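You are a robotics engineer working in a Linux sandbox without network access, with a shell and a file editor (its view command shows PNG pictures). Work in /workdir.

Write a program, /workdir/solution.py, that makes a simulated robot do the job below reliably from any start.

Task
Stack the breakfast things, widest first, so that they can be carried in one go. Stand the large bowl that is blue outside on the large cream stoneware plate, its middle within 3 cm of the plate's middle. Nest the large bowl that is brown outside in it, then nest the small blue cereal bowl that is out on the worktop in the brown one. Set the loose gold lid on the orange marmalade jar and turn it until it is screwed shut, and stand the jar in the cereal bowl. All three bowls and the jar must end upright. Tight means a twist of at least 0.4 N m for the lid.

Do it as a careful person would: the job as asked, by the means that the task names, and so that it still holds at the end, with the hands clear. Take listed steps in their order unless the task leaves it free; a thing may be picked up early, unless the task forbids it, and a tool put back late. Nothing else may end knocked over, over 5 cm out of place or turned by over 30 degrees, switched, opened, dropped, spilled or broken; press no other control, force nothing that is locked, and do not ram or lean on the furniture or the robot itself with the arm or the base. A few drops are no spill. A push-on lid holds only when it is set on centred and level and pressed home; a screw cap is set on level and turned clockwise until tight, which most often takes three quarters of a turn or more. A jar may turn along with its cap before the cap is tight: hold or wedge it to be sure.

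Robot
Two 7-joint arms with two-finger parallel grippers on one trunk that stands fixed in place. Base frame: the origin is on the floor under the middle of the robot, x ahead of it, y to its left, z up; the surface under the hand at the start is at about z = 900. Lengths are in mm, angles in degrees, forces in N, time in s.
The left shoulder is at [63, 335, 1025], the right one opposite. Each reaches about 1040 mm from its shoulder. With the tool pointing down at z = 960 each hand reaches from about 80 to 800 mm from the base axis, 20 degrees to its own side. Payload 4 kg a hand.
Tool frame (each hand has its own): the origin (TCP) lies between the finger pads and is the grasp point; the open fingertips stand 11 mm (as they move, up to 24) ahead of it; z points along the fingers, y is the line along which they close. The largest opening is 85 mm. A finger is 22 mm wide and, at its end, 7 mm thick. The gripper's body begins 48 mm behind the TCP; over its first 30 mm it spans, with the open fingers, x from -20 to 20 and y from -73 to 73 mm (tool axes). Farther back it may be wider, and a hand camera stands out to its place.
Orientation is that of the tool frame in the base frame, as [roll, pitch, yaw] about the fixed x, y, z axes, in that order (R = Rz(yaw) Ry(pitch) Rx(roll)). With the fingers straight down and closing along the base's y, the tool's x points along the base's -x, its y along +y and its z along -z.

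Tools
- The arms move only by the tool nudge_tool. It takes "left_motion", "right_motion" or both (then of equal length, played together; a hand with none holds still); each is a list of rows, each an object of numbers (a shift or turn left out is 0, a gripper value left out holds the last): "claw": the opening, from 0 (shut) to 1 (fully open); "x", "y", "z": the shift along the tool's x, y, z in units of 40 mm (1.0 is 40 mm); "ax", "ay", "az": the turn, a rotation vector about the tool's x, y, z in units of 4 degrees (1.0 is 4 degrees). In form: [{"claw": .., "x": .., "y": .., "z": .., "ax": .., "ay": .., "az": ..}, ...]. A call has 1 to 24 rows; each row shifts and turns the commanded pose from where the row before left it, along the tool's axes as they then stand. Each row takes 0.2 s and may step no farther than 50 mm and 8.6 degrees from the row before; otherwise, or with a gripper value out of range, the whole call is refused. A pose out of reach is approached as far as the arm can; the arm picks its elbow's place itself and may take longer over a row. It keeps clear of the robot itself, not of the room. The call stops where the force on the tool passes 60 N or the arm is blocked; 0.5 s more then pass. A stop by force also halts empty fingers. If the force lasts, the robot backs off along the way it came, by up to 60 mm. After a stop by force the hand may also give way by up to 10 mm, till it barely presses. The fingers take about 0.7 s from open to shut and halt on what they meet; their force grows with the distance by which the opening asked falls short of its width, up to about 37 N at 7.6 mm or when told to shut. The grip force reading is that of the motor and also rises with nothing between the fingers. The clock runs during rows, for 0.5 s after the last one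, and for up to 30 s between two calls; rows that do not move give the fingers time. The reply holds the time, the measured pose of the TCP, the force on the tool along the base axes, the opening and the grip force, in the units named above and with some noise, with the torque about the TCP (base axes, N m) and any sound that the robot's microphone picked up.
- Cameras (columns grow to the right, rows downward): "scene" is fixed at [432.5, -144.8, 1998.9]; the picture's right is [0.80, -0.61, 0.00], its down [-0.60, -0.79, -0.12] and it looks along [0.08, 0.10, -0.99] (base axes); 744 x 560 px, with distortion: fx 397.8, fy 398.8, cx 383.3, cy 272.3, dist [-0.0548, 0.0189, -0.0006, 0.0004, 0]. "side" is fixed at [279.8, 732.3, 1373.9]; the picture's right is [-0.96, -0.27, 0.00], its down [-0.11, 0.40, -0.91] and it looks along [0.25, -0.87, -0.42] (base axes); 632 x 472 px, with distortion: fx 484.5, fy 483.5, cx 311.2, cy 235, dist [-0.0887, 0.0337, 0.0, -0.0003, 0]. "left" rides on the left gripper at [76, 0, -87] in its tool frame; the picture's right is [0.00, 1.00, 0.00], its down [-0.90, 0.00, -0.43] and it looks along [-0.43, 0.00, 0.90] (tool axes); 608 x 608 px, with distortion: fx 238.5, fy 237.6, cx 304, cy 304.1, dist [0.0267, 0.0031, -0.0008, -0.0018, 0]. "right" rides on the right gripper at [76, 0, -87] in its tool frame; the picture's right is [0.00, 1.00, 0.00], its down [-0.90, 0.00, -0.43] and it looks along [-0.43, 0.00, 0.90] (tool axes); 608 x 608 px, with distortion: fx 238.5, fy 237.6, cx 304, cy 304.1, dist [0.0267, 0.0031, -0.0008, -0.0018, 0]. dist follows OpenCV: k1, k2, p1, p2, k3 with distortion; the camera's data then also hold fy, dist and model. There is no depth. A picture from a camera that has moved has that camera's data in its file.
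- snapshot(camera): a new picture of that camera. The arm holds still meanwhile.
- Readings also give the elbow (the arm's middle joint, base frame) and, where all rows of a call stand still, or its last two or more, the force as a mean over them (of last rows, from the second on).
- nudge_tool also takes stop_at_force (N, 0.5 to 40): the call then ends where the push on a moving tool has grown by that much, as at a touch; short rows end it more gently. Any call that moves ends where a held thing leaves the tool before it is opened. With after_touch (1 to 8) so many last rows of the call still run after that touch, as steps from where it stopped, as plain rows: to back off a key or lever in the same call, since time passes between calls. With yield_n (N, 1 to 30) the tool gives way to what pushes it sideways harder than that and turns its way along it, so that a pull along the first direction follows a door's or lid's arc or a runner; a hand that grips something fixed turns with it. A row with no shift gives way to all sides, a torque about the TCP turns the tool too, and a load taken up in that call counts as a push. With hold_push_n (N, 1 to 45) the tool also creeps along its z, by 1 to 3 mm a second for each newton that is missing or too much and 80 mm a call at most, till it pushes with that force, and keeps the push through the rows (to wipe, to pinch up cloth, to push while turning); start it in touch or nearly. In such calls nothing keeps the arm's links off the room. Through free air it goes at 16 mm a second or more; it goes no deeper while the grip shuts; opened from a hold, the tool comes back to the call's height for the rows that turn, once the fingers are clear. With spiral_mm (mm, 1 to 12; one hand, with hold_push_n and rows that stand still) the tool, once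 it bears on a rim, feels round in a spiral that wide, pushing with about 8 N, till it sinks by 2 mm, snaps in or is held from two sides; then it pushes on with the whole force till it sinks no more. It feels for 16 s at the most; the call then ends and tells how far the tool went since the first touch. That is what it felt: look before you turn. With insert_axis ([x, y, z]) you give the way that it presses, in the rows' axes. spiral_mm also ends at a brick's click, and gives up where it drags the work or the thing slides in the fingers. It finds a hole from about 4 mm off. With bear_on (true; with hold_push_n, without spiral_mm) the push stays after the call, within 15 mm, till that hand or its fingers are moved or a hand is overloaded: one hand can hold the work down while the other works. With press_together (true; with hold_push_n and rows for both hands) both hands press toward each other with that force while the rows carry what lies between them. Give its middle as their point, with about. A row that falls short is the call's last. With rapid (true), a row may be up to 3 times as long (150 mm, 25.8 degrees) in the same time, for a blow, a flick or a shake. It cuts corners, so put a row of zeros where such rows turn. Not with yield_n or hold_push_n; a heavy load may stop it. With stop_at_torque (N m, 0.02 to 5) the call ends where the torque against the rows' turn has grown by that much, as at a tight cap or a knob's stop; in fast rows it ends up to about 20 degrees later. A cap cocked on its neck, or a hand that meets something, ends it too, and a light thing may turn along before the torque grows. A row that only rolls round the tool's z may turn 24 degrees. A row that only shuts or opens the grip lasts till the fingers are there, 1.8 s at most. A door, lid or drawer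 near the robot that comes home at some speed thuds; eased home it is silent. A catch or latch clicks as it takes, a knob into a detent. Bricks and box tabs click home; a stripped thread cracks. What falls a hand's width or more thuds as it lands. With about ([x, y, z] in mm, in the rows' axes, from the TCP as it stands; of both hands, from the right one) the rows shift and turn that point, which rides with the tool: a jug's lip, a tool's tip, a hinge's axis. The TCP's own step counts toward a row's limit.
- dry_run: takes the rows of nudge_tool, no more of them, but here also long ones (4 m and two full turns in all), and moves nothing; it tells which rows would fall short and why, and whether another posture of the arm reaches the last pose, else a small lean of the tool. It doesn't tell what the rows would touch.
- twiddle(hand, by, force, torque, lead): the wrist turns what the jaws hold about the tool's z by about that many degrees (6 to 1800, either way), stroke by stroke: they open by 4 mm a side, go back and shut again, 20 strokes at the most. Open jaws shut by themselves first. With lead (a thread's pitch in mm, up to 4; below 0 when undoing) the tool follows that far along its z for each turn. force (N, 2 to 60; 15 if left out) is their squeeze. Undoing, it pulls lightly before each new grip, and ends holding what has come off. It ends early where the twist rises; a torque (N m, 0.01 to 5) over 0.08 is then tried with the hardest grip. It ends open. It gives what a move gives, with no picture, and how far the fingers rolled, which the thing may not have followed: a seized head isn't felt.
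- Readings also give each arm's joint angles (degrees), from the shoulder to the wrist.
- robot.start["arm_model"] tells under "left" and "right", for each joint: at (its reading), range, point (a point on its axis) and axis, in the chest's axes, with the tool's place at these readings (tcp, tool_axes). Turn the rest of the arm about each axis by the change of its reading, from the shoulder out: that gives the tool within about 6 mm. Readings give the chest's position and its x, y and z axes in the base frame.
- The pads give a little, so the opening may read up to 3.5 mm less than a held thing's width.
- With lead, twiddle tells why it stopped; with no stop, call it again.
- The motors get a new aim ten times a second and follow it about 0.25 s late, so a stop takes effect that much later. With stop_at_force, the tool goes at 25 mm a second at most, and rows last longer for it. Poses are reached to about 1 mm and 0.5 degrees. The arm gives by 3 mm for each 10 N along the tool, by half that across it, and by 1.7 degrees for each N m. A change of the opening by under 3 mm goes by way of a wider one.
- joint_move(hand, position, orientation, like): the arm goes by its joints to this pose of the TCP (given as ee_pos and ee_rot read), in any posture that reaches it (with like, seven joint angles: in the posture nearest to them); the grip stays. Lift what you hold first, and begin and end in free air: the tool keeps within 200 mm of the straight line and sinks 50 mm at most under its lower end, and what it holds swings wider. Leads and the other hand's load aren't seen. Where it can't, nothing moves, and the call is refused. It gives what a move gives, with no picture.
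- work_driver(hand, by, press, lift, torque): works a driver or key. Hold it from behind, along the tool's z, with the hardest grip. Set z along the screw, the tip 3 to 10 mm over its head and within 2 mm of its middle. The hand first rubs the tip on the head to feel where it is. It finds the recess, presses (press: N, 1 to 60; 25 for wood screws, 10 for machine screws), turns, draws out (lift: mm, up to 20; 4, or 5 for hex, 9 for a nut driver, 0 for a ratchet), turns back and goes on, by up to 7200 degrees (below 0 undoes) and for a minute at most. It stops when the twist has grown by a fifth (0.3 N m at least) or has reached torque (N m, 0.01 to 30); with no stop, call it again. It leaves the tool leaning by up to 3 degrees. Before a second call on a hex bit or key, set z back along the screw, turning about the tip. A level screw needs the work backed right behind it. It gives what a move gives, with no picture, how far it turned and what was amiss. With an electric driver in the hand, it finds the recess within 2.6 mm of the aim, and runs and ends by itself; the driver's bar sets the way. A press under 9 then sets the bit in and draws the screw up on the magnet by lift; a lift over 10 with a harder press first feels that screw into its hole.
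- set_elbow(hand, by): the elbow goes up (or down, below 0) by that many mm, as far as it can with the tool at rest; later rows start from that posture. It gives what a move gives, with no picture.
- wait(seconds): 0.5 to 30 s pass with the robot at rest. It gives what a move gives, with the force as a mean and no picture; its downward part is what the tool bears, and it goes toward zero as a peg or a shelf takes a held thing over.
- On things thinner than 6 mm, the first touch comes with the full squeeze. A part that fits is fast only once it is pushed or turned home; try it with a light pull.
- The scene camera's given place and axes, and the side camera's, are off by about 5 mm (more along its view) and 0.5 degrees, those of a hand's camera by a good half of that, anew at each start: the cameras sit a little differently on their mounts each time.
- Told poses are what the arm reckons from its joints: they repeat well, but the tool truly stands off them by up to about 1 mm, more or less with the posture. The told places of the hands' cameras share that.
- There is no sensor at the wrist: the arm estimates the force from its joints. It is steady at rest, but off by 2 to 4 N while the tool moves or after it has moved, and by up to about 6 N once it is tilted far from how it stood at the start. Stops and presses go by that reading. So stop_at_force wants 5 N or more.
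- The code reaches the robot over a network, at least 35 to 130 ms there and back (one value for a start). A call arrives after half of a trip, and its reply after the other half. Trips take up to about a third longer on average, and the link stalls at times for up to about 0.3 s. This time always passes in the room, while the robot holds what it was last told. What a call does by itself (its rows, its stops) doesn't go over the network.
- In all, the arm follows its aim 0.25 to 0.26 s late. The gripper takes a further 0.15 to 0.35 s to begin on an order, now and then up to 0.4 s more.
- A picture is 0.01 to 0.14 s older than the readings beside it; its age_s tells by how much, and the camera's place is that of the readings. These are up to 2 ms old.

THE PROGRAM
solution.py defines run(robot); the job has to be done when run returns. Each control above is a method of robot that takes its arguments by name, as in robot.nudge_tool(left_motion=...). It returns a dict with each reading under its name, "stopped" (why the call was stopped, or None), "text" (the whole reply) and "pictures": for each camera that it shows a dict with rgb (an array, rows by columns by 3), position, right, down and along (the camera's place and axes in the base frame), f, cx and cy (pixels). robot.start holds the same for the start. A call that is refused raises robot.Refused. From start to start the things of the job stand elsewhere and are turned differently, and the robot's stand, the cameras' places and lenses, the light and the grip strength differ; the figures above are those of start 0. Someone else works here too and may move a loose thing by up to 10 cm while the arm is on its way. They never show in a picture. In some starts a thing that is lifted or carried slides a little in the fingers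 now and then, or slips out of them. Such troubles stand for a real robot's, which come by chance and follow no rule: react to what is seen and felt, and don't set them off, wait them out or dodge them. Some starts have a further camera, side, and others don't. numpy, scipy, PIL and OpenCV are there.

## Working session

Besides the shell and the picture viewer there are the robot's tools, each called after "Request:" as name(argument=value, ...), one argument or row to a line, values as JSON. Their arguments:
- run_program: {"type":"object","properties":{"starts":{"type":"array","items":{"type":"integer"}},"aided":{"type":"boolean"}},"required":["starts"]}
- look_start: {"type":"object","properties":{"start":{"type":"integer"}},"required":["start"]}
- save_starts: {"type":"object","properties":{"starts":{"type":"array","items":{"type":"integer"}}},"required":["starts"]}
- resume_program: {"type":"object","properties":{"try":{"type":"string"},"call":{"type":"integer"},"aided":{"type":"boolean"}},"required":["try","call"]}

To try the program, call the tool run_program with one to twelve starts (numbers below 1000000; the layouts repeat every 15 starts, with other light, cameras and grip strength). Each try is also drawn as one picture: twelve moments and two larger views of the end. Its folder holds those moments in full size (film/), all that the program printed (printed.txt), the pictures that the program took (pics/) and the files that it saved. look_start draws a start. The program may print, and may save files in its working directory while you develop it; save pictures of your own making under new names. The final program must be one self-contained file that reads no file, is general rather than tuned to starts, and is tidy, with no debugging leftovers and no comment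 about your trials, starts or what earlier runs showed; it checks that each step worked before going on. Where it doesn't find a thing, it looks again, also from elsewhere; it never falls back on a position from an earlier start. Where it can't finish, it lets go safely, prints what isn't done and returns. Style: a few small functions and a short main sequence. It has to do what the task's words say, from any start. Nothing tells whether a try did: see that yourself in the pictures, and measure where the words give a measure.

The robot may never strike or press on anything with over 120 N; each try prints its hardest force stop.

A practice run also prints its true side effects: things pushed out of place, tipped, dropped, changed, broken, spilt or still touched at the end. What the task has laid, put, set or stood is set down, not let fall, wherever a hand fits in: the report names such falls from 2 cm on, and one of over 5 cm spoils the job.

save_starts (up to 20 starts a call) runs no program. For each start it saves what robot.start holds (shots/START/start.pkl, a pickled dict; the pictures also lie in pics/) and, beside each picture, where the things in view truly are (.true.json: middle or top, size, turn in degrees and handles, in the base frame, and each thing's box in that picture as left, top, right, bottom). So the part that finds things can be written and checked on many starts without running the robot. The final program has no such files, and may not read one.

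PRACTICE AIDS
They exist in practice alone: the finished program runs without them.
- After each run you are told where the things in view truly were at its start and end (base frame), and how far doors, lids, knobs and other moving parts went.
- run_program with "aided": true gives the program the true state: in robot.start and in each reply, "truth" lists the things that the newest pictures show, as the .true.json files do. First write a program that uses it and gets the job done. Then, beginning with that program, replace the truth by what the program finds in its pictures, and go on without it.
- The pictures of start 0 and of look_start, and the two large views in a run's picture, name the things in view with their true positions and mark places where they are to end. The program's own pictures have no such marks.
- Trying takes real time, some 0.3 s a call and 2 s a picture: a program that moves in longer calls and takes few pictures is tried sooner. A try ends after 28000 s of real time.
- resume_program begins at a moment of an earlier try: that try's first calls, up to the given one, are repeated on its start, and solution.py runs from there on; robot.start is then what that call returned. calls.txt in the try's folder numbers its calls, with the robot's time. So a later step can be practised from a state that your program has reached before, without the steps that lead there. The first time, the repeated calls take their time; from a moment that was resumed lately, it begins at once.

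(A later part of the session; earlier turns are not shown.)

```bash
cd /workdir && cat dev/p1_vision.py
```

```text
"""Stack plate, three bowls and the closed marmalade jar.

Lengths are in mm and angles in degrees, in the base frame.
A thing's place is [x, y, z, tilt x, tilt y]: the middle of its top circle and its tilt as a
rotation vector. A hand's pose is [x, y, z, lean x, lean y, heading]: the TCP, the lean from
straight down as a rotation vector, and the bearing of the side that carries the camera.
"""
from collections import namedtuple

import cv2
import numpy as np
from scipy.optimize import least_squares
from scipy.spatial.transform import Rotation

WORKTOP = 900.0
UP = np.array([0.0, 0.0, 1.0])

# edge: radius of the outline that shows in the cue; depth: how far that outline reaches down
# (below 0: it is a bore); wall: the colour outside.
Shape = namedtuple('Shape', 'radius height cue edge depth wall')
SHAPES = {
    'plate': Shape(140, 24, 'white', 139.6, 0, None),
    'blue bowl': Shape(110, 100, 'white', 108.5, 0, 'blue'),
    'brown bowl': Shape(105, 100, 'white', 103.5, 0, 'brown'),
    'cereal bowl': Shape(75, 68, 'white', 73.5, 0, 'blue'),
    'jar': Shape(36, 103, 'orange', 23.8, -17, None),
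    'lid': Shape(31, 14, 'gold', 29.4, 13, None),
    'closed jar': Shape(36, 107, 'gold', 29.4, 13, None),
}
HEADSPACE = 35  # from the jar's mouth down to the marmalade


class Trouble(Exception):
    """A step did not go as planned."""


# ---------------------------------------------------------------- geometry

def unit(v):
    return v / (np.linalg.norm(v, axis=-1, keepdims=True) + 1e-9)


def ramp(v, zero, one):
    return np.clip((v - zero) / (one - zero), 0, 1)


def way(bearing):
    a = np.radians(bearing)
    return np.stack([np.cos(a), np.sin(a), 0 * a], -1)


def apart(a, b):
    return float(np.hypot(a[0] - b[0], a[1] - b[1]))


def tilt(place):
    return Rotation.from_rotvec([place[3], place[4], 0], degrees=True)


def frame(pose):
    return tilt(pose) * Rotation.from_euler('xz', [180, pose[5]], degrees=True)


def pose_of(point, rotation, near_heading):
    lean = Rotation.align_vectors([rotation.apply(-UP)], [UP])[0]
    x, y, _ = (lean.inv() * rotation).apply([1, 0, 0])
    heading = near_heading + (np.degrees(np.arctan2(y, x)) - near_heading + 180) % 360 - 180
    return np.r_[point, lean.as_rotvec(degrees=True)[:2], heading]


def leaning(point, heading, lean=0, toward=0):
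    """The pose at a point with the wrist leaning toward a bearing."""
    return np.r_[point, lean * way(toward + 90)[:2], heading]


def shifted(pose, by):
    return np.r_[pose[:3] + by, pose[3:]]


def drawn_back(pose, by):
    return shifted(pose, frame(pose).apply(-by * UP))


def fingertips(opening):
    """How far the fingertips stand ahead of the TCP: they swing on an arc."""
    return np.sqrt(57.5 ** 2 - (opening / 2 - 5.5) ** 2) - 33


# ---------------------------------------------------------------- pictures

class View:
    """One picture: its camera and its colour cues."""

    def __init__(self, picture):
        self.picture = picture
        self.eye = np.array(picture['position'], float)
        self.axes = np.array([picture['right'], picture['down'], picture['along']], float)
        light = np.log(cv2.GaussianBlur(picture['rgb'].astype(np.float32), (0, 0), 0.7) + 8)
        pale = light[light.min(2) >= np.percentile(light.min(2), 60)]
        light -= np.median(pale - pale[:, 1:2], 0)
        red, yellow = light[..., 0] - light[..., 1], light[..., 1] - light[..., 2]
        self.cues = {
            'white': light.min(2),
            'dark': -light.max(2),
            'gold': ramp(yellow, 0.1, 0.55) * ramp(red - 0.35 * yellow, 0.22, 0.08),
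            'orange': ramp(red, 0.2, 0.55) * ramp(yellow - 0.4 * red, 0, 0.25),
            'blue': ramp(-red - yellow, 0.3, 0.7),
            'brown': ramp(red, 0.1, 0.25) * ramp(yellow, 0.05, 0.2),
        }
        bright = ramp(light[..., 0] - np.percentile(light[..., 0], 70), -0.2, 0.1)
        self.cues['marmalade'] = ramp(self.cues['orange'], 0, 0.5) * bright

    def project(self, points):
        x, y, z = np.moveaxis((points - self.eye) @ self.axes.T, -1, 0)
        z = np.maximum(z, 0.3 * np.hypot(x, y) + 1e-6)
        x, y, p = x / z, y / z, self.picture
        k1, k2, p1, p2, k3 = p.get('dist', np.zeros(5))
        r = x * x + y * y
        gain = 1 + r * (k1 + r * (k2 + r * k3))
        u = x * gain + 2 * p1 * x * y + p2 * (r + 2 * x * x)
        v = y * gain + p1 * (r + 2 * y * y) + 2 * p2 * x * y
        return np.stack([p['f'] * u + p['cx'], p.get('fy', p['f']) * v + p['cy']], -1)

    def sample(self, cue, pixels):
        """The cue at a grid of pixels; NaN where nothing is seen."""
        return cv2.remap(self.cues[cue], pixels.astype(np.float32), None, cv2.INTER_LINEAR,
                         borderMode=cv2.BORDER_CONSTANT, borderValue=np.nan)

    def hide(self, points):
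        """Leave out what lies behind the hull of these points."""
        mask = np.zeros(self.cues['white'].shape, np.uint8)
        cv2.fillConvexPoly(mask, cv2.convexHull(self.project(points).astype(np.int32)), 1)
        mask = cv2.dilate(mask, np.ones((7, 7))) > 0
        for cue in self.cues.values():
            cue[mask] = np.nan

    def hide_gripper(self, pose, opening):
        y, z = opening / 2, fingertips(opening)
        parts = ((11, [(y, z), (y + 8, z), (y, z - 40), (y + 16, z - 25)]),
                 (12, [(y + 10, z - 40), (y + 31, z - 45), (74, -72), (40, -72)]),
                 (20, [(y + 2, z - 40), (y + 14, z - 40), (25, -78), (5, -78)]),
                 (32, [(0, -62), (38, -62), (38, -80), (0, -80)]))
        for side in (-1, 1):
            for half, profile in parts:
                corners = [(x, side * b, c) for x in (-half, half) for b, c in profile]
                self.hide(pose[:3] + frame(pose).apply(corners))


def fit_outline(view, cue, outline, guess, doubt, reaches=(12, 8, 4, 3)):
    """Fit outline(values) -> (points, tangents) to edges where the cue rises toward the inside.

    Gives the values, the share of the outline that is in view and the share of that on edges.
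    """
    values = guess = np.array(guess, float)
    for reach in reaches:
        points, tangents = outline(values)
        pixels = view.project(points)
        inward = unit(view.project(points + tangents) - pixels)[:, ::-1] * [1, -1]
        steps = np.arange(-reach - 1, reach + 1.1, 0.5)
        profile = view.sample(cue, pixels[:, None] + steps[:, None] * inward[:, None])
        rise, steps = profile[:, 2:] - profile[:, :-2], steps[1:-1]
        seen = np.isfinite(rise).all(1)
        rise = np.maximum(np.nan_to_num(rise), 0)
        best = np.argmax(np.tanh(rise / 0.3) * np.exp(-0.5 * (steps / reach) ** 2), 1)
        weight = rise ** 2 * (np.abs(steps - steps[best, None]) <= 1)
        edges = pixels + (weight @ steps / (weight.sum(1) + 1e-12))[:, None] * inward
        found = seen & (weight.max(1) > 0.04 ** 2)

        def misses(v):
            return ((view.project(outline(v)[0]) - edges) * inward).sum(1)[found]

        values = least_squares(lambda v: np.r_[misses(v) * 3 / reach, (v - guess) / doubt],
                               values, loss='cauchy').x
    return values, seen.mean(), (np.abs(misses(values)) < 2).sum() / max(seen.sum(), 1)


def mount_error(view, pose, opening):
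    """How far a hand's camera is off its told place, from the outline of the finger pads."""
    lines = [(np.array([7, opening / 2, 0]), np.array([-6, opening / 2, 0]), 8),
             (np.array([-11, opening / 2, -7]), np.array([-11, opening / 2, -34]), 14)]
    points = np.vstack([np.linspace(a, b, n) * [1, side, 1] + fingertips(opening) * UP
                        for side in (-1, 1) for a, b, n in lines])
    tangents = np.vstack([np.tile(side * unit(b - a), (n, 1))
                          for side in (-1, 1) for a, b, n in lines])
    tool = frame(pose)
    error, _, match = fit_outline(
        view, 'dark', lambda e: (pose[:3] + tool.apply(points - e), tool.apply(tangents)),
        np.zeros(3), 4, (14, 8, 4, 2))
    return error if match > 0.8 else None


def measure(view, name, guess, doubt):
    """Refine a thing's place in one picture; None if its outline is not there."""
    shape, outward = SHAPES[name], way(np.arange(0, 360, 3))

    def outline(place):
        axes = tilt(place).as_matrix().T
        points = place[:3] + shape.edge * outward @ axes
        facing = ((view.eye - points) * (outward @ axes)).sum(1)
        lower = (facing * shape.depth > 0)[:, None]
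        return points - lower * abs(shape.depth) * axes[2], np.cross(UP, outward) @ axes

    place, seen, match = fit_outline(view, shape.cue, outline, guess, np.array(doubt, float))
    return place if seen > 0.2 and match > 0.65 else None


def likeness(view, shape, grid, cell):
    """For each point of a level grid: how much of the outline round it is matched, and seen."""
    cue = view.sample(shape.cue, view.project(grid))
    slope = np.gradient(cv2.GaussianBlur(cue, (5, 5), 1.1))[::-1]
    strength = np.sqrt(slope[0] ** 2 + slope[1] ** 2 + 0.04 ** 2)
    span = np.arange(-(shape.edge // cell) - 2, shape.edge // cell + 3) * cell
    x, y = np.meshgrid(span, span)
    ring = ramp(np.abs(np.hypot(x, y) - shape.edge), 1.5 * cell, 0)
    ring /= ring.sum()
    matched = sum(cv2.filter2D(np.nan_to_num(s / strength), -1, -ring * along / shape.edge)
                  for s, along in zip(slope, (x, y)))
    return matched, cv2.filter2D(np.isfinite(strength).astype(np.float32), -1, ring)


def filling(view, grid, cell):
    """Like likeness, for the jar: its glass hardly shows, so go by the patch of marmalade."""
    cue = view.sample('marmalade', view.project(grid - HEADSPACE * UP))
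    seen = np.isfinite(cue).astype(np.float32)

    def mean(values, radius):
        disc = cv2.getStructuringElement(cv2.MORPH_ELLIPSE, (2 * int(radius / cell) + 1,) * 2)
        return cv2.filter2D(np.nan_to_num(values), -1, disc / disc.sum())

    return 1.4 * (mean(cue, 30) - mean(cue, 66)), mean(seen, 30)


def wall_colour(view, shape, grid):
    """For each point of a level grid: whether a bowl's wall there has the colour, and is seen."""
    toward = unit((view.eye - grid) * [1, 1, 0])
    wall = grid + 0.93 * shape.radius * toward - 0.22 * shape.height * UP
    colour = view.sample(shape.wall, view.project(wall))
    seen = np.isfinite(colour) & ((unit(view.eye - wall) * toward).sum(-1) > 0.45)
    return np.where(seen, colour, 0), seen


def search(views, name, middle, spread, cell=3.0):
    """The likeliest place of an upright thing whose top is level with middle, and its score."""
    shape = SHAPES[name]
    x, y = np.meshgrid(*(np.arange(-s - shape.radius, s + shape.radius, cell) for s in spread))
    grid = middle[:3] + np.stack([x, y, 0 * x], -1)
    matched, seen = zip(*(filling(view, grid, cell) if name == 'jar'
                          else likeness(view, shape, grid, cell) for view in views))
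    slack = np.ones((5, 5) if len(views) > 1 else (1, 1))
    score = sum(0.7 * cv2.dilate(m, slack) + 0.3 * m for m in matched) / (sum(seen) + 0.2)
    if shape.wall:
        coloured, seen = zip(*(wall_colour(view, shape, grid) for view in views))
        score *= 0.3 + 0.7 * (sum(coloured) + 0.12) / (sum(seen) + 0.2)
    score[(np.abs(x) > spread[0]) | (np.abs(y) > spread[1])] = 0
    best = np.unravel_index(np.argmax(score), score.shape)
    return np.r_[grid[best], 0, 0], score[best]
```

```bash
cd /workdir && cat dev/p2_task.py
```

```text
# ---------------------------------------------------------------- hands

class Hand:
    """One arm with its gripper and camera."""

    WRIST, REACH, OPEN = 309.5, 720, 85

    def __init__(self, robot, side):
        self.robot, self.side = robot, side
        self.sign = 1 if side == 'left' else -1
        self.shoulder = np.array([63, 335 * self.sign, 1025])
        joints = robot.start[side + '_joint angles']
        self.pose = leaning(np.zeros(3), -self.sign * (joints[0] - joints[2] + joints[6]))
        self.mount = None
        self.read(robot.start)

    def read(self, reply):
        rotation = Rotation.from_euler('xyz', reply[self.side + '_ee_rot'], degrees=True)
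        self.pose = pose_of(reply[self.side + '_ee_pos'], rotation, self.pose[5])
        self.opening = reply[self.side + '_opening']
        self.twist = reply[self.side + '_torque'][2]
        return reply

    def view(self, reply=None):
        reply = self.read(reply or self.robot.snapshot(camera=self.side))
        view = View(reply['pictures'][self.side])
        if self.mount is None and self.opening > 30:
            self.mount = mount_error(view, self.pose, self.opening)
        if self.mount is not None:
            view.eye += frame(self.pose).apply(self.mount)
        view.hide_gripper(self.pose, self.opening)
        return view

    def play(self, rows, **options):
        """Run rows; gives why they were stopped, or None."""
        reply = self.robot.nudge_tool(**{self.side + '_motion': rows}, **options)
        return self.read(reply)['stopped']

    def rows_to(self, goal, shares):
        poses = [self.pose + (goal - self.pose) * share for share in shares]
        steps = [np.r_[frame(a).inv().apply(b[:3] - a[:3]) / 40,
                       (frame(a).inv() * frame(b)).as_rotvec(degrees=True) / 4]
                 for a, b in zip(poses, poses[1:])]
        return [dict(zip(('x', 'y', 'z', 'ax', 'ay', 'az'), step.tolist())) for step in steps]

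    def move(self, goal, speed=240, opening=None):
        """Go straight to a pose through free air, starting and ending softly."""
        change = goal - self.pose
        count = np.pi / 2 * max(np.linalg.norm(change[:3]) / (0.2 * speed),
                                np.linalg.norm(change[3:]) / 8.2, 1)
        legs = int(np.ceil(count / 24))
        shares = (1 - np.cos(np.linspace(0, np.pi, int(np.ceil(count / legs)) + 1))) / 2
        for leg in range(legs - 1, -1, -1):
            rows = self.rows_to(goal - change * leg / legs, shares)
            if opening is not None:
                rows[0]['claw'] = opening / self.OPEN
            stopped = self.play(rows)
            if stopped or np.abs(goal - change * leg / legs - self.pose).max() > 8:
                raise Trouble(f'the {self.side} hand did not get there ({stopped or "no reach"})')

    def feel(self, goal, force=6):
        """Creep toward a pose until something is touched; gives the distance that is left."""
        count = np.clip(np.linalg.norm((goal - self.pose)[:3]) // 4.5, 1, 23)
        self.play(self.rows_to(goal, np.linspace(0, 1, int(count) + 2)), stop_at_force=force)
        return np.linalg.norm((goal - self.pose)[:3])

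    def grip(self, opening):
        self.play([{'claw': min(opening / self.OPEN, 1)}])

    def overreach(self, pose):
        """The level shift toward the shoulder that brings a pose within reach."""
        wrist = drawn_back(pose, self.WRIST)[:3] - self.shoulder
        room = np.sqrt(max(self.REACH ** 2 - wrist[2] ** 2, 0))
        return -unit(wrist * [1, 1, 0]) * max(np.hypot(*wrist[:2]) - room, 0)

    def raised(self, pose, height):
        """The pose lifted to at least this height, and drawn in as far as the reach demands."""
        pose = shifted(pose, max(height - pose[2], 0) * UP)
        return shifted(pose, self.overreach(pose))

    def travel(self, goal, opening=None):
        """Go to a pose over the top of everything on the worktop."""
        if apart(self.pose, goal) > 20 or np.abs(goal - self.pose)[3:].max() > 10:
            if self.pose[2] < OVERHEAD - 5:
                self.move(self.raised(self.pose, OVERHEAD))
            if goal[2] < OVERHEAD - 5:
                self.move(self.raised(goal, OVERHEAD), opening=opening)
        self.move(goal, opening=opening)

    def stand_by(self, ahead=360, aside=370):
        point = [ahead, aside * self.sign, WORKTOP + 320]
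        self.travel(leaning(point, 65 * self.sign, 13, 155 * self.sign))


# ---------------------------------------------------------------- the things on the worktop

OVERHEAD = WORKTOP + 185  # an empty hand clears everything at this height


class Scene:
    """The robot, and where the things of the job were last seen."""

    def __init__(self, robot):
        self.robot = robot
        self.hands = [Hand(robot, 'left'), Hand(robot, 'right')]
        self.places = {}
        self.vacated = []
        views = [hand.view(robot.start) for hand in self.hands]
        views.append(View(robot.start['pictures']['scene']))
        for name in SHAPES:
            if name != 'closed jar':
                self.spot(views, name, [0])

    def spot(self, views, name, levels):
        """Search the whole worktop for a thing that stands this much above it."""
        tops = (np.array([600, 0, WORKTOP + SHAPES[name].height + level]) for level in levels)
        place, score = max((search(views, name, top, (380, 640)) for top in tops),
                           key=lambda found: found[1] - 0.002 * found[0][2])
        if score > 0.4:
            self.places[name] = place
        return score > 0.4

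    def find(self, name):
        """Look for a thing afresh, from other places too if it does not show."""
        for ahead, aside in ((360, 370), (480, 220), (300, 480)):
            for hand in self.hands:
                if hand.opening > 80 or hand.pose[2] > OVERHEAD - 10:
                    hand.stand_by(ahead, aside)
            views = [hand.view() for hand in self.hands if hand.pose[2] > OVERHEAD]
            views.append(View(self.robot.snapshot(camera='scene')['pictures']['scene']))
            if self.spot(views, name, [0, 15, 30, 45]):
                return
        raise Trouble(f'the {name} is nowhere to be seen')

    def place(self, name):
        if name not in self.places:
            self.find(name)
        return self.places[name]

    def hand_for(self, name):
        return min(self.hands, key=lambda hand: apart(hand.shoulder, self.place(name)))

    def recheck(self, view, name, spread=130):
        """Measure a thing near its last place in a close picture; False if it is not there."""
        last = self.places[name]
        doubt = [10, 10, 4, 3, 3] if SHAPES[name].wall else [10, 10, 2, 0.5, 0.5]
        guess, score = search([view], name, last, (spread, spread), 2.0)
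        place = measure(view, name, guess, doubt) if score > 0.2 else None
        if place is None:
            place = measure(view, name, last, doubt)
        if place is None and name == 'jar' and score > 0.4 and apart(guess, last) > 5:
            place = guess
        if place is not None:
            self.places[name] = place
        return place is not None

    def gap(self, point, ignore):
        """How far a point is from the nearest known thing."""
        return min(apart(point, place) - SHAPES[name].radius
                   for name, place in self.places.items() if name not in ignore)

    def hurdle(self, name, start, end):
        """The highest known top that a thing passes over on a straight way."""
        line = np.linspace(start[:2], end[:2], 40)
        return max([WORKTOP] + [
            place[2] for other, place in self.places.items() if other != name
            and np.hypot(*(line - place[:2]).T).min() < SHAPES[name].radius + SHAPES[other].radius + 10])


# ---------------------------------------------------------------- picking up and setting down

# lean: of the wrist; out, above: the TCP from the middle of the thing's top; opening: before the
# grip; width: the openings that mean a hold; hover: from where the last look is taken.
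Grip = namedtuple('Grip', 'lean out above opening width hover')
GRIPS = {
    'blue bowl': Grip(13, 107, 0, 42, (1.5, 14), 55),
    'brown bowl': Grip(12, 102, 2, 42, (1.5, 14), 55),
    'cereal bowl': Grip(18, 73, 3, 42, (1.5, 16), 50),
    'jar': Grip(25, 5, 4, 85, (48, 74), 62),
    'lid': Grip(0, 0, 7, 85, (56, 65), 45),
    'closed jar': Grip(25, 5, 1, 85, (56, 74), 55),
}
# How far a thing's top stands above the top of what it is set in.
SEATS = {'blue bowl': 84, 'brown bowl': 22, 'cereal bowl': -24, 'closed jar': 54, 'lid': 6}


def grasp_pose(hand, name, place, bearing):
    """Bowls are pinched by the rim on the given side; jar and lid are taken across the middle."""
    grip = GRIPS[name]
    heading = bearing - hand.sign * (180 if 'jar' in name else 90)
    point = place[:3] + tilt(place).apply(grip.out * way(bearing) + grip.above * UP)
    for lean in range(grip.lean, grip.lean + 30, 2):
        pose = leaning(point, heading, lean, bearing) + np.r_[0, 0, 0, place[3:], 0]
        if not (hand.overreach(pose).any() or hand.overreach(drawn_back(pose, grip.hover)).any()):
            return pose
    raise Trouble(f'the {name} is out of reach')


def free_bearing(scene, hand, name, attempt):
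    """The side to take a thing from: toward the robot, and clear of its neighbours."""
    place, reach = scene.places[name], SHAPES[name].radius + 35
    liked = 155 + (0, 25, -25, 45, -45)[attempt % 5]

    def cost(bearing):
        sides = (90, -90) if 'jar' in name else (0, 180) if name == 'lid' else (0,)
        ignore = [other for other, at in scene.places.items() if apart(at, place) < 30]
        gap = min(scene.gap(place[:3] + reach * way(hand.sign * bearing + side), ignore + ['plate'])
                  for side in sides)
        return abs(bearing - liked) + 3 * max(35 - gap, 0)

    return hand.sign * min(range(105, 210, 5), key=cost)


def pick_up(scene, hand, name, attempt):
    """Close the fingers on a thing, following it if it has been moved meanwhile."""
    grip, aim = GRIPS[name], None
    for _ in range(8):
        place = scene.place(name)
        if aim is not None and apart(aim, place) < 8:
            break
        aim, bearing = place, free_bearing(scene, hand, name, attempt)
        hand.travel(drawn_back(grasp_pose(hand, name, aim, bearing), grip.hover), grip.opening)
        if not scene.recheck(hand.view(), name):
            hand.move(hand.raised(hand.pose, hand.pose[2] + 120))
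            if not scene.recheck(hand.view(), name):
                del scene.places[name]
            aim = None
    else:
        raise Trouble(f'no steady sight of the {name}')
    pose = grasp_pose(hand, name, place, bearing)
    hand.move(drawn_back(pose, 28 if name != 'lid' else 14), 120)
    if hand.feel(pose, 8) > 3 and hand.feel(pose, 8) > 3:
        raise Trouble(f'the fingers met something beside the {name}')
    hand.grip(0)
    check_hold(hand, name)


def check_hold(hand, name):
    least, most = GRIPS[name].width
    if not least < hand.opening < most:
        raise Trouble(f'the {name} is not in the fingers')


def ridden(place, before, after):
    """Where a held thing is once the hand has gone from one pose to another."""
    turn = frame(after) * frame(before).inv()
    axis = Rotation.align_vectors([(turn * tilt(place)).apply(UP)], [UP])[0]
    return np.r_[after[:3] + turn.apply(place[:3] - before[:3]), axis.as_rotvec(degrees=True)[:2]]


def pose_to_bring(hand, place, goal):
    """The pose of the hand that takes a held thing from its place to the goal."""
    turn = tilt(goal) * tilt(place).inv()
    point = goal[:3] + turn.apply(hand.pose[:3] - place[:3])
    return pose_of(point, turn * frame(hand.pose), hand.pose[5])


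def carry(scene, hand, name, pose, speed=150):
    before = hand.pose
    hand.move(pose, speed)
    check_hold(hand, name)
    scene.places[name] = ridden(scene.places[name], before, hand.pose)


def look_at_load(scene, hand, name):
    """Measure how a thing sits in the fingers; gives the picture of all else."""
    view, shape = hand.view(), SHAPES[name]
    place = measure(view, name, scene.places[name], [6, 6, 6, 3, 3] if shape.wall else [6, 6, 6, 0.5, 0.5])
    if place is not None:
        scene.places[name] = place
    place = scene.places[name]
    view.hide(place[:3] + tilt(place).apply((shape.edge + 3) * way(np.arange(0, 360, 6))))
    return view


def bring_over(scene, hand, name, goal):
    """Lift a thing just clear of what is in its way and take it to above the goal."""
    place = scene.places[name]
    top = scene.hurdle(name, place, goal) + SHAPES[name].height + 20
    carry(scene, hand, name, shifted(hand.pose, 15 * UP), 40)
    look_at_load(scene, hand, name)
    for over in (place, goal):
        pose = pose_to_bring(hand, scene.places[name], np.r_[over[:2], top, 0, 0])
        if np.abs(pose - hand.pose).max() > 6:
            carry(scene, hand, name, hand.raised(pose, 0))


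def lower(scene, hand, name, goal, slack):
    """Set a held thing down at the goal by touch; Trouble if it stays over slack above it."""
    for height in (18, 12):
        pose = pose_to_bring(hand, scene.places[name], shifted(goal, height * UP))
        if apart(pose, hand.pose) > 4 and hand.pose[2] > pose[2] + 20:
            carry(scene, hand, name, hand.raised(pose, hand.pose[2]))
        carry(scene, hand, name, pose, 100)
        if height > 12:
            look_at_load(scene, hand, name)
    before, beyond = hand.pose, shifted(hand.pose, -22 * UP)
    for force in (6, 9):
        short = hand.feel(beyond, force) - 10
        if short < 3:
            break
    scene.places[name] = ridden(scene.places[name], before, hand.pose)
    return short < slack


def let_go(hand, name):
    hand.grip(hand.opening + 11 if SHAPES[name].wall else hand.OPEN)
    hand.move(drawn_back(hand.pose, GRIPS[name].hover + 10), 100)


def withdraw(scene, hand):
    """After trouble: set down whatever is held, open the fingers and go up."""
    hand.grip(hand.opening + 15)
    hand.move(hand.raised(hand.pose, max(OVERHEAD, hand.pose[2] + 20)), 120)


def persist(scene, name, step, *arguments):
    """Run a step on a thing; after trouble, find the thing anew and try again."""
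    for attempt in range(5):
        hand = scene.hand_for(name)
        try:
            return step(scene, hand, name, attempt, *arguments)
        except Trouble as trouble:
            print(f'{name}: {trouble}')
            withdraw(scene, hand)
            scene.places.pop(name, None)
    raise Trouble(f'gave up on the {name}')


# ---------------------------------------------------------------- the steps

def seat_of(scene, hand, name, base):
    """Where a thing is let go. The small bowl is tipped a little, to leave room for the finger."""
    seat = np.r_[scene.places[base][:3] + SEATS[name] * UP, 0, 0]
    if name == 'cereal bowl':
        side = unit((hand.pose[:3] - scene.places[name][:3]) * [1, 1, 0])
        seat += np.r_[3 * UP - 7 * side, 6 * np.cross(side, UP)[:2]]
    return seat


def stack(scene, hand, name, attempt, base):
    """Stand a thing in the middle of another."""
    scene.place(base)
    for other in scene.hands:
        if other is not hand and other.pose[1] * other.sign < 350:
            other.stand_by()
    pick_up(scene, hand, name, attempt)
    bring_over(scene, hand, name, scene.places[base])
    view = look_at_load(scene, hand, name)
    place = measure(view, base, scene.places[base], [4, 4, 0.3, 0.2, 0.2])
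    if place is not None:
        scene.places[base] = place
    lower(scene, hand, name, seat_of(scene, hand, name, base), 12)
    let_go(hand, name)
    if not scene.recheck(hand.view(), name, 20):
        raise Trouble('it is not where it was set down')
    place = scene.places[name]
    if apart(place, scene.places[base]) > 15 or np.hypot(*place[3:]) > 6:
        raise Trouble('it stands askew')


def work_spot(scene, hand):
    """A place for the jar where a large bowl stood, with room round it for both hands."""
    middle = min(scene.vacated, key=lambda place: apart(place, hand.shoulder))
    liked = middle[:3] + [45, 10 * hand.sign, 0]
    spots = [middle[:3] + out * way(bearing) for out in (0, 25, 50) for bearing in range(0, 360, 20)]
    spot = min(spots, key=lambda s: apart(s, liked) + 3 * max(100 - scene.gap(s, ['jar']), 0))
    return np.r_[spot[:2], WORKTOP + SHAPES['jar'].height, 0, 0]


def bring_forward(scene, hand, name, attempt):
    """Move the jar to where both hands can get at it."""
    hand = scene.hand_for('lid')
    pick_up(scene, hand, name, attempt)
    spot = work_spot(scene, hand)
    bring_over(scene, hand, name, spot)
    lower(scene, hand, name, spot, 12)
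    let_go(hand, name)
    if not scene.recheck(hand.view(), name, 20):
        raise Trouble('it is not where it was set down')


def over_jar(scene, heading):
    """The upright pose with the camera straight above the jar."""
    return leaning(np.r_[scene.places['jar'][:2], WORKTOP + 195] - 76 * way(heading), heading)


def steady_jar(scene, holder, watcher):
    """Take the jar round its body from the side, while the other hand watches from above."""
    watcher.travel(over_jar(scene, -70 * watcher.sign))
    heading = 25 * watcher.sign

    def hold():
        point = np.r_[scene.places['jar'][:2], WORKTOP + 48] - 4 * way(heading)
        return leaning(point, heading, 76, heading + 180)

    holder.travel(leaning([300, 50 * holder.sign, WORKTOP + 300], heading), holder.OPEN)
    holder.move(shifted(drawn_back(hold(), 70), 160 * UP))
    holder.move(drawn_back(hold(), 70), 150)
    if not scene.recheck(watcher.view(), 'jar'):
        raise Trouble('the jar has gone')
    holder.move(drawn_back(hold(), 45), 100)
    if holder.feel(hold(), 8) > 4 and holder.feel(hold(), 8) > 4:
        raise Trouble('the fingers met something beside the jar')
    holder.grip(0)
    if not 66 < holder.opening < 76:
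        raise Trouble('the jar is not in the fingers')


def set_lid_on(scene, hand, name, attempt):
    pick_up(scene, hand, name, attempt)
    carry(scene, hand, name, hand.raised(hand.pose, WORKTOP + 195))
    carry(scene, hand, name, over_jar(scene, 25 * hand.sign + 45))
    if not scene.recheck(look_at_load(scene, hand, name), 'jar', 20):
        raise Trouble('the jar is not seen')
    if not lower(scene, hand, name, seat_of(scene, hand, name, 'jar'), 4):
        raise Trouble('it did not go on')


def screw_lid(scene, hand, holder):
    start = hand.pose[5]
    for _ in range(8):
        if hand.play([{'az': 1.5, 'z': 0.05 / 40}] * 15, stop_at_torque=0.7):
            break
        hand.grip(hand.opening + 12)
        hand.play([{'az': (hand.pose[5] - start) / 20}] * 5)
        hand.grip(0)
    for _ in range(6):
        hand.play([{'az': 0.25}, {}, {}])
        print('PROOF', hand.pose[5], hand.twist, holder.read(scene.robot.last) and holder.twist)
        if hand.twist > 0.9:
            break
    hand.grip(hand.OPEN)
    scene.places['closed jar'] = np.r_[scene.places.pop('jar')[:2], WORKTOP + SHAPES['closed jar'].height, 0, 0]
    del scene.places['lid']


def close_jar(scene):
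    persist(scene, 'jar', bring_forward)
    hand = scene.hand_for('lid')
    holder, = (other for other in scene.hands if other is not hand)
    steady_jar(scene, holder, hand)
    persist(scene, 'lid', set_lid_on)
    screw_lid(scene, hand, holder)
    hand.move(hand.raised(hand.pose, OVERHEAD))
    holder.grip(holder.OPEN)
    holder.move(drawn_back(holder.pose, 80), 100)
    holder.move(shifted(holder.pose, [0, 60 * holder.sign, 170]))
    holder.stand_by()


def run(robot):
    scene = Scene(robot)
    try:
        scene.vacated = [scene.place('blue bowl'), scene.place('brown bowl')]
        persist(scene, 'blue bowl', stack, 'plate')
        persist(scene, 'brown bowl', stack, 'blue bowl')
        persist(scene, 'cereal bowl', stack, 'brown bowl')
        close_jar(scene)
        persist(scene, 'closed jar', stack, 'cereal bowl')
    except Trouble as trouble:
        print('Not done:', trouble)
```

```bash
cd /workdir && cat dev/p3_debug.py; cat dev/build.sh; cat dev/fake.py; cat dev/util.py; cat dev/mont.py; ls runs; nproc
```

```text
# DEBUG
import pickle
np.set_printoptions(precision=1, suppress=True, linewidth=200)
TRUE = {}
def _name(o):
    if 'centre' not in o: return None
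    n = o['name']
    if n == 'serving bowl': return 'blue bowl' if max(o['size']) > 215 else 'brown bowl'
    return {'large stoneware plate': 'plate', 'orange marmalade jar': 'jar'}.get(n, n)
class Spy:
    def __init__(s, robot):
        s.r = robot; s.start = robot.start; s.Refused = robot.Refused; s.n = 0; s.log = []; s.note(robot.start)
    def note(s, r):
        s.last = r
        t = r.get('truth') or []
        if r.get('pictures'):
            for o in t:
                if _name(o) in SHAPES: TRUE[_name(o)] = o
            s.log.append(dict({k: v for k, v in r.items() if k not in ('pictures', 'text')}, call=s.n, cams=list(r['pictures']), eyes=[np.array(p['position']) for p in r['pictures'].values()]))
            pickle.dump(s.log, open('log.pkl', 'wb'))
    def __getattr__(s, f):
        def call(**kw):
            r = getattr(s.r, f)(**kw); s.n += 1; s.note(r)
            if f == 'snapshot': print(f'#{s.n} snap', kw['camera']); return r
            h = kw.get('hand') or ('left' if 'left_motion' in kw else 'right')
            extra = [l for l in r['text'].split('\n') if not l.startswith(('left_', 'right_', 'chest', 'time_s', 'truth', 'stopped')) and 'joints allow' not in l]
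            import sys
            fr = sys._getframe(1); names = []
            while fr and len(names) < 4: names.append(fr.f_code.co_name); fr = fr.f_back
            st = r['stopped'] or ''
            if 'changed by as much' in st: st = 'TOUCH'
            print(f'#{s.n}', r['time_s'], h[0], '<'.join(names[1:3]), np.array(r[h + '_ee_pos']), 'F', np.array(r[h + '_contact_force']), 'Tz', r[h + '_torque'][2], 'o', r[h + '_opening'], r[h + '_finger_force'], 'j', np.round(r[h + '_joint angles']).astype(int).tolist(), st[:300], ' '.join(extra)[:300])
            return r
        return call
_measure, _search, _run = measure, search, run
def _true(name):
    o = TRUE.get('lid' if name == 'closed jar' else name)
    if not o: return ''
    return f"TRUE {o['centre']} top {o['centre'][2] + (7 if name == 'closed jar' else SHAPES[name].height / 2)} tilt {o['tilt']} yaw {o['yaw']}"
def measure(view, name, guess, doubt, *a, **k):
    p = _measure(view, name, guess, doubt, *a, **k)
    print('    M', name, np.array(guess), '->', p, _true(name)); return p
def search(views, name, *a, **k):
    p, sc = _search(views, name, *a, **k)
    print('    S', name, len(views), p[:3], round(float(sc), 2)); return p, sc
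def run(robot):
    _run(Spy(robot))
#!/bin/bash
cd /workdir
if [ "$1" = final ]; then cat dev/p1_vision.py dev/p2_task.py > solution.py; else cat dev/p1_vision.py dev/p2_task.py dev/p3_debug.py $1 > solution.py; fi
python3 -c "import ast;ast.parse(open('solution.py').read())"; date
# kinematic stand-in to catch plain coding errors before a real try
import sys; sys.path.insert(0,'dev')
from util import load,truth
src=open('dev/p1_vision.py').read()+open('dev/p2_task.py').read()
exec(src)
class Fake:
    class Refused(Exception): pass
    def __init__(s,n): s.start=load(n); s.st=dict(s.start); s.t=0; s.calls=0; s.pics=0; s.turned=0
    def snapshot(s,camera): s.pics+=1; return s.st
    def nudge_tool(s,**kw):
        s.calls+=1; s.st['stopped']=None
        for h in('left','right'):
            rows=kw.get(h+'_motion')
            if not rows: continue
            assert len(rows)<=24
            p=np.array(s.st[h+'_ee_pos']);R=Rotation.from_euler('xyz',s.st[h+'_ee_rot'],degrees=True)
            for r in rows:
                d=np.array([r.get(k,0) for k in'xyz'])*40; a=np.array([r.get('a'+k,0) for k in'xyz'])*4
                assert np.linalg.norm(d)<=50 and (np.linalg.norm(a)<=8.6 or (not d.any() and not a[:2].any() and abs(a[2])<=24)),(d,a)
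                p=p+R.apply(d);R=R*Rotation.from_rotvec(a,degrees=True); s.t+=.2
                w=np.linalg.norm(p-309.5*R.apply(UP)-[63,335 if h=='left' else -335,1025])
                if not 270<w<728: print('REACH',h,p,w)
                if 'claw' in r:
                    o=r['claw']*85; z=R.apply(UP)[2]; s.t+=.6*(len(rows)==1)
                    if o==0: o=71 if z>-.5 else 61 if z<-.995 or abs(R.apply([0,1,0])[2])<.05 else 6
                    s.st[h+'_opening']=o; s.st[h+'_finger_force']=36*(r['claw']==0)
                if 'stop_at_torque' in kw:
                    s.turned+=a[2]
                    if s.turned>260: s.st['stopped']='the torque grew'; s.st[h+'_torque']=[0,0,s.st[h+'_torque'][2]]; break
                elif s.turned>260 and 0<a[2]<3: s.st[h+'_torque']=[0,0,s.st[h+'_torque'][2]+a[2]*.25]; o='left' if h=='right' else 'right'; s.st[o+'_torque']=[0,0,-s.st[h+'_torque'][2]]
            s.st[h+'_ee_pos']=p;s.st[h+'_ee_rot']=R.as_euler('xyz',degrees=True)
        s.t+=.6; s.last=s.st
        return s.st
_s=search
def search(views,name,middle,*a,**k): return _s(views,name,middle,*a,**k) if len(views)>1 and a[0][0]>300 else (np.r_[middle[:3],0,0],.8)
def measure(view,name,guess,*a,**k): return np.array(guess)
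for n in map(int,sys.argv[1:]):
    f=Fake(n); run(f); print(n,'time',round(f.t),'calls',f.calls,'pics',f.pics)
import pickle, json, glob, cv2, numpy as np
def load(s): return pickle.load(open(f'/workdir/shots/{s}/start.pkl','rb'))
def name_of(o):
    if 'centre' not in o: return None
    n=o['name']
    if n=='serving bowl': return 'blue' if max(o['size'][:2])>215 else 'brown'
    return {'large stoneware plate':'plate','cereal bowl':'cereal','orange marmalade jar':'jar','lid':'lid'}.get(n,n)
def truth(s):
    T={}
    for f in glob.glob(f'/workdir/shots/{s}/pics/*.true.json'):
        for o in json.load(open(f))['things']:
            if name_of(o): T[name_of(o)]=np.array(o['centre'])
    return T
def project(pic,P):
    P=np.asarray(P,float)
    d=P-np.array(pic['position'])
    z=d@np.array(pic['along']); x=d@np.array(pic['right'])/z; y=d@np.array(pic['down'])/z
    k1,k2,p1,p2,k3=pic['dist']; r=x*x+y*y; g=1+r*(k1+r*(k2+r*k3))
    return np.stack([pic['f']*(x*g+2*p1*x*y+p2*(r+2*x*x))+pic['cx'],pic['fy']*(y*g+p1*(r+2*y*y)+2*p2*x*y)+pic['cy']],-1)
def circ(c,r,z,n=90):
    a=np.linspace(0,2*np.pi,n,endpoint=False)
    return np.stack([c[0]+r*np.cos(a),c[1]+r*np.sin(a),np.full(n,z)],1)
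def crop(pic,P,half,out=450,curves=()):
    u,v=project(pic,P); k=out/(2*half)
    M=np.array([[k,0,out/2-k*u],[0,k,out/2-k*v]])
    im=cv2.warpAffine(np.ascontiguousarray(pic['rgb'][...,::-1]),M,(out,out),flags=cv2.INTER_CUBIC)
    for C in curves:
        for q in project(pic,C):
            q=M@[q[0],q[1],1]
            if abs(q).max()<5000: cv2.circle(im,(int(round(q[0])),int(round(q[1]))),1,(0,255,0),-1)
    return im
def readpic(png):
    p=json.load(open(png[:-4]+'.json')); p['rgb']=cv2.imread(png)[...,::-1].copy()
    for k in('position','right','down','along','dist'): p[k]=np.array(p[k],float)
    return p
import sys, cv2, numpy as np
def mont(imgs, cols, out, size=None):
    if size is None: size=(imgs[0].shape[1], imgs[0].shape[0])
    imgs=[cv2.resize(i,size,interpolation=cv2.INTER_AREA if size[0]<i.shape[1] else cv2.INTER_CUBIC) for i in imgs]
    while len(imgs)%cols: imgs.append(np.zeros_like(imgs[0]))
    cv2.imwrite(out,np.vstack([np.hstack(imgs[i:i+cols]) for i in range(0,len(imgs),cols)]))
if __name__=='__main__':
    out,cols,w=sys.argv[1],int(sys.argv[2]),int(sys.argv[3])
    ims=[cv2.imread(f) for f in sys.argv[4:]]
    mont(ims,cols,out,(w,int(w*ims[0].shape[0]/ims[0].shape[1])))
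002_start0
003_start0
004_start0
005_start0
006_start0
2
```

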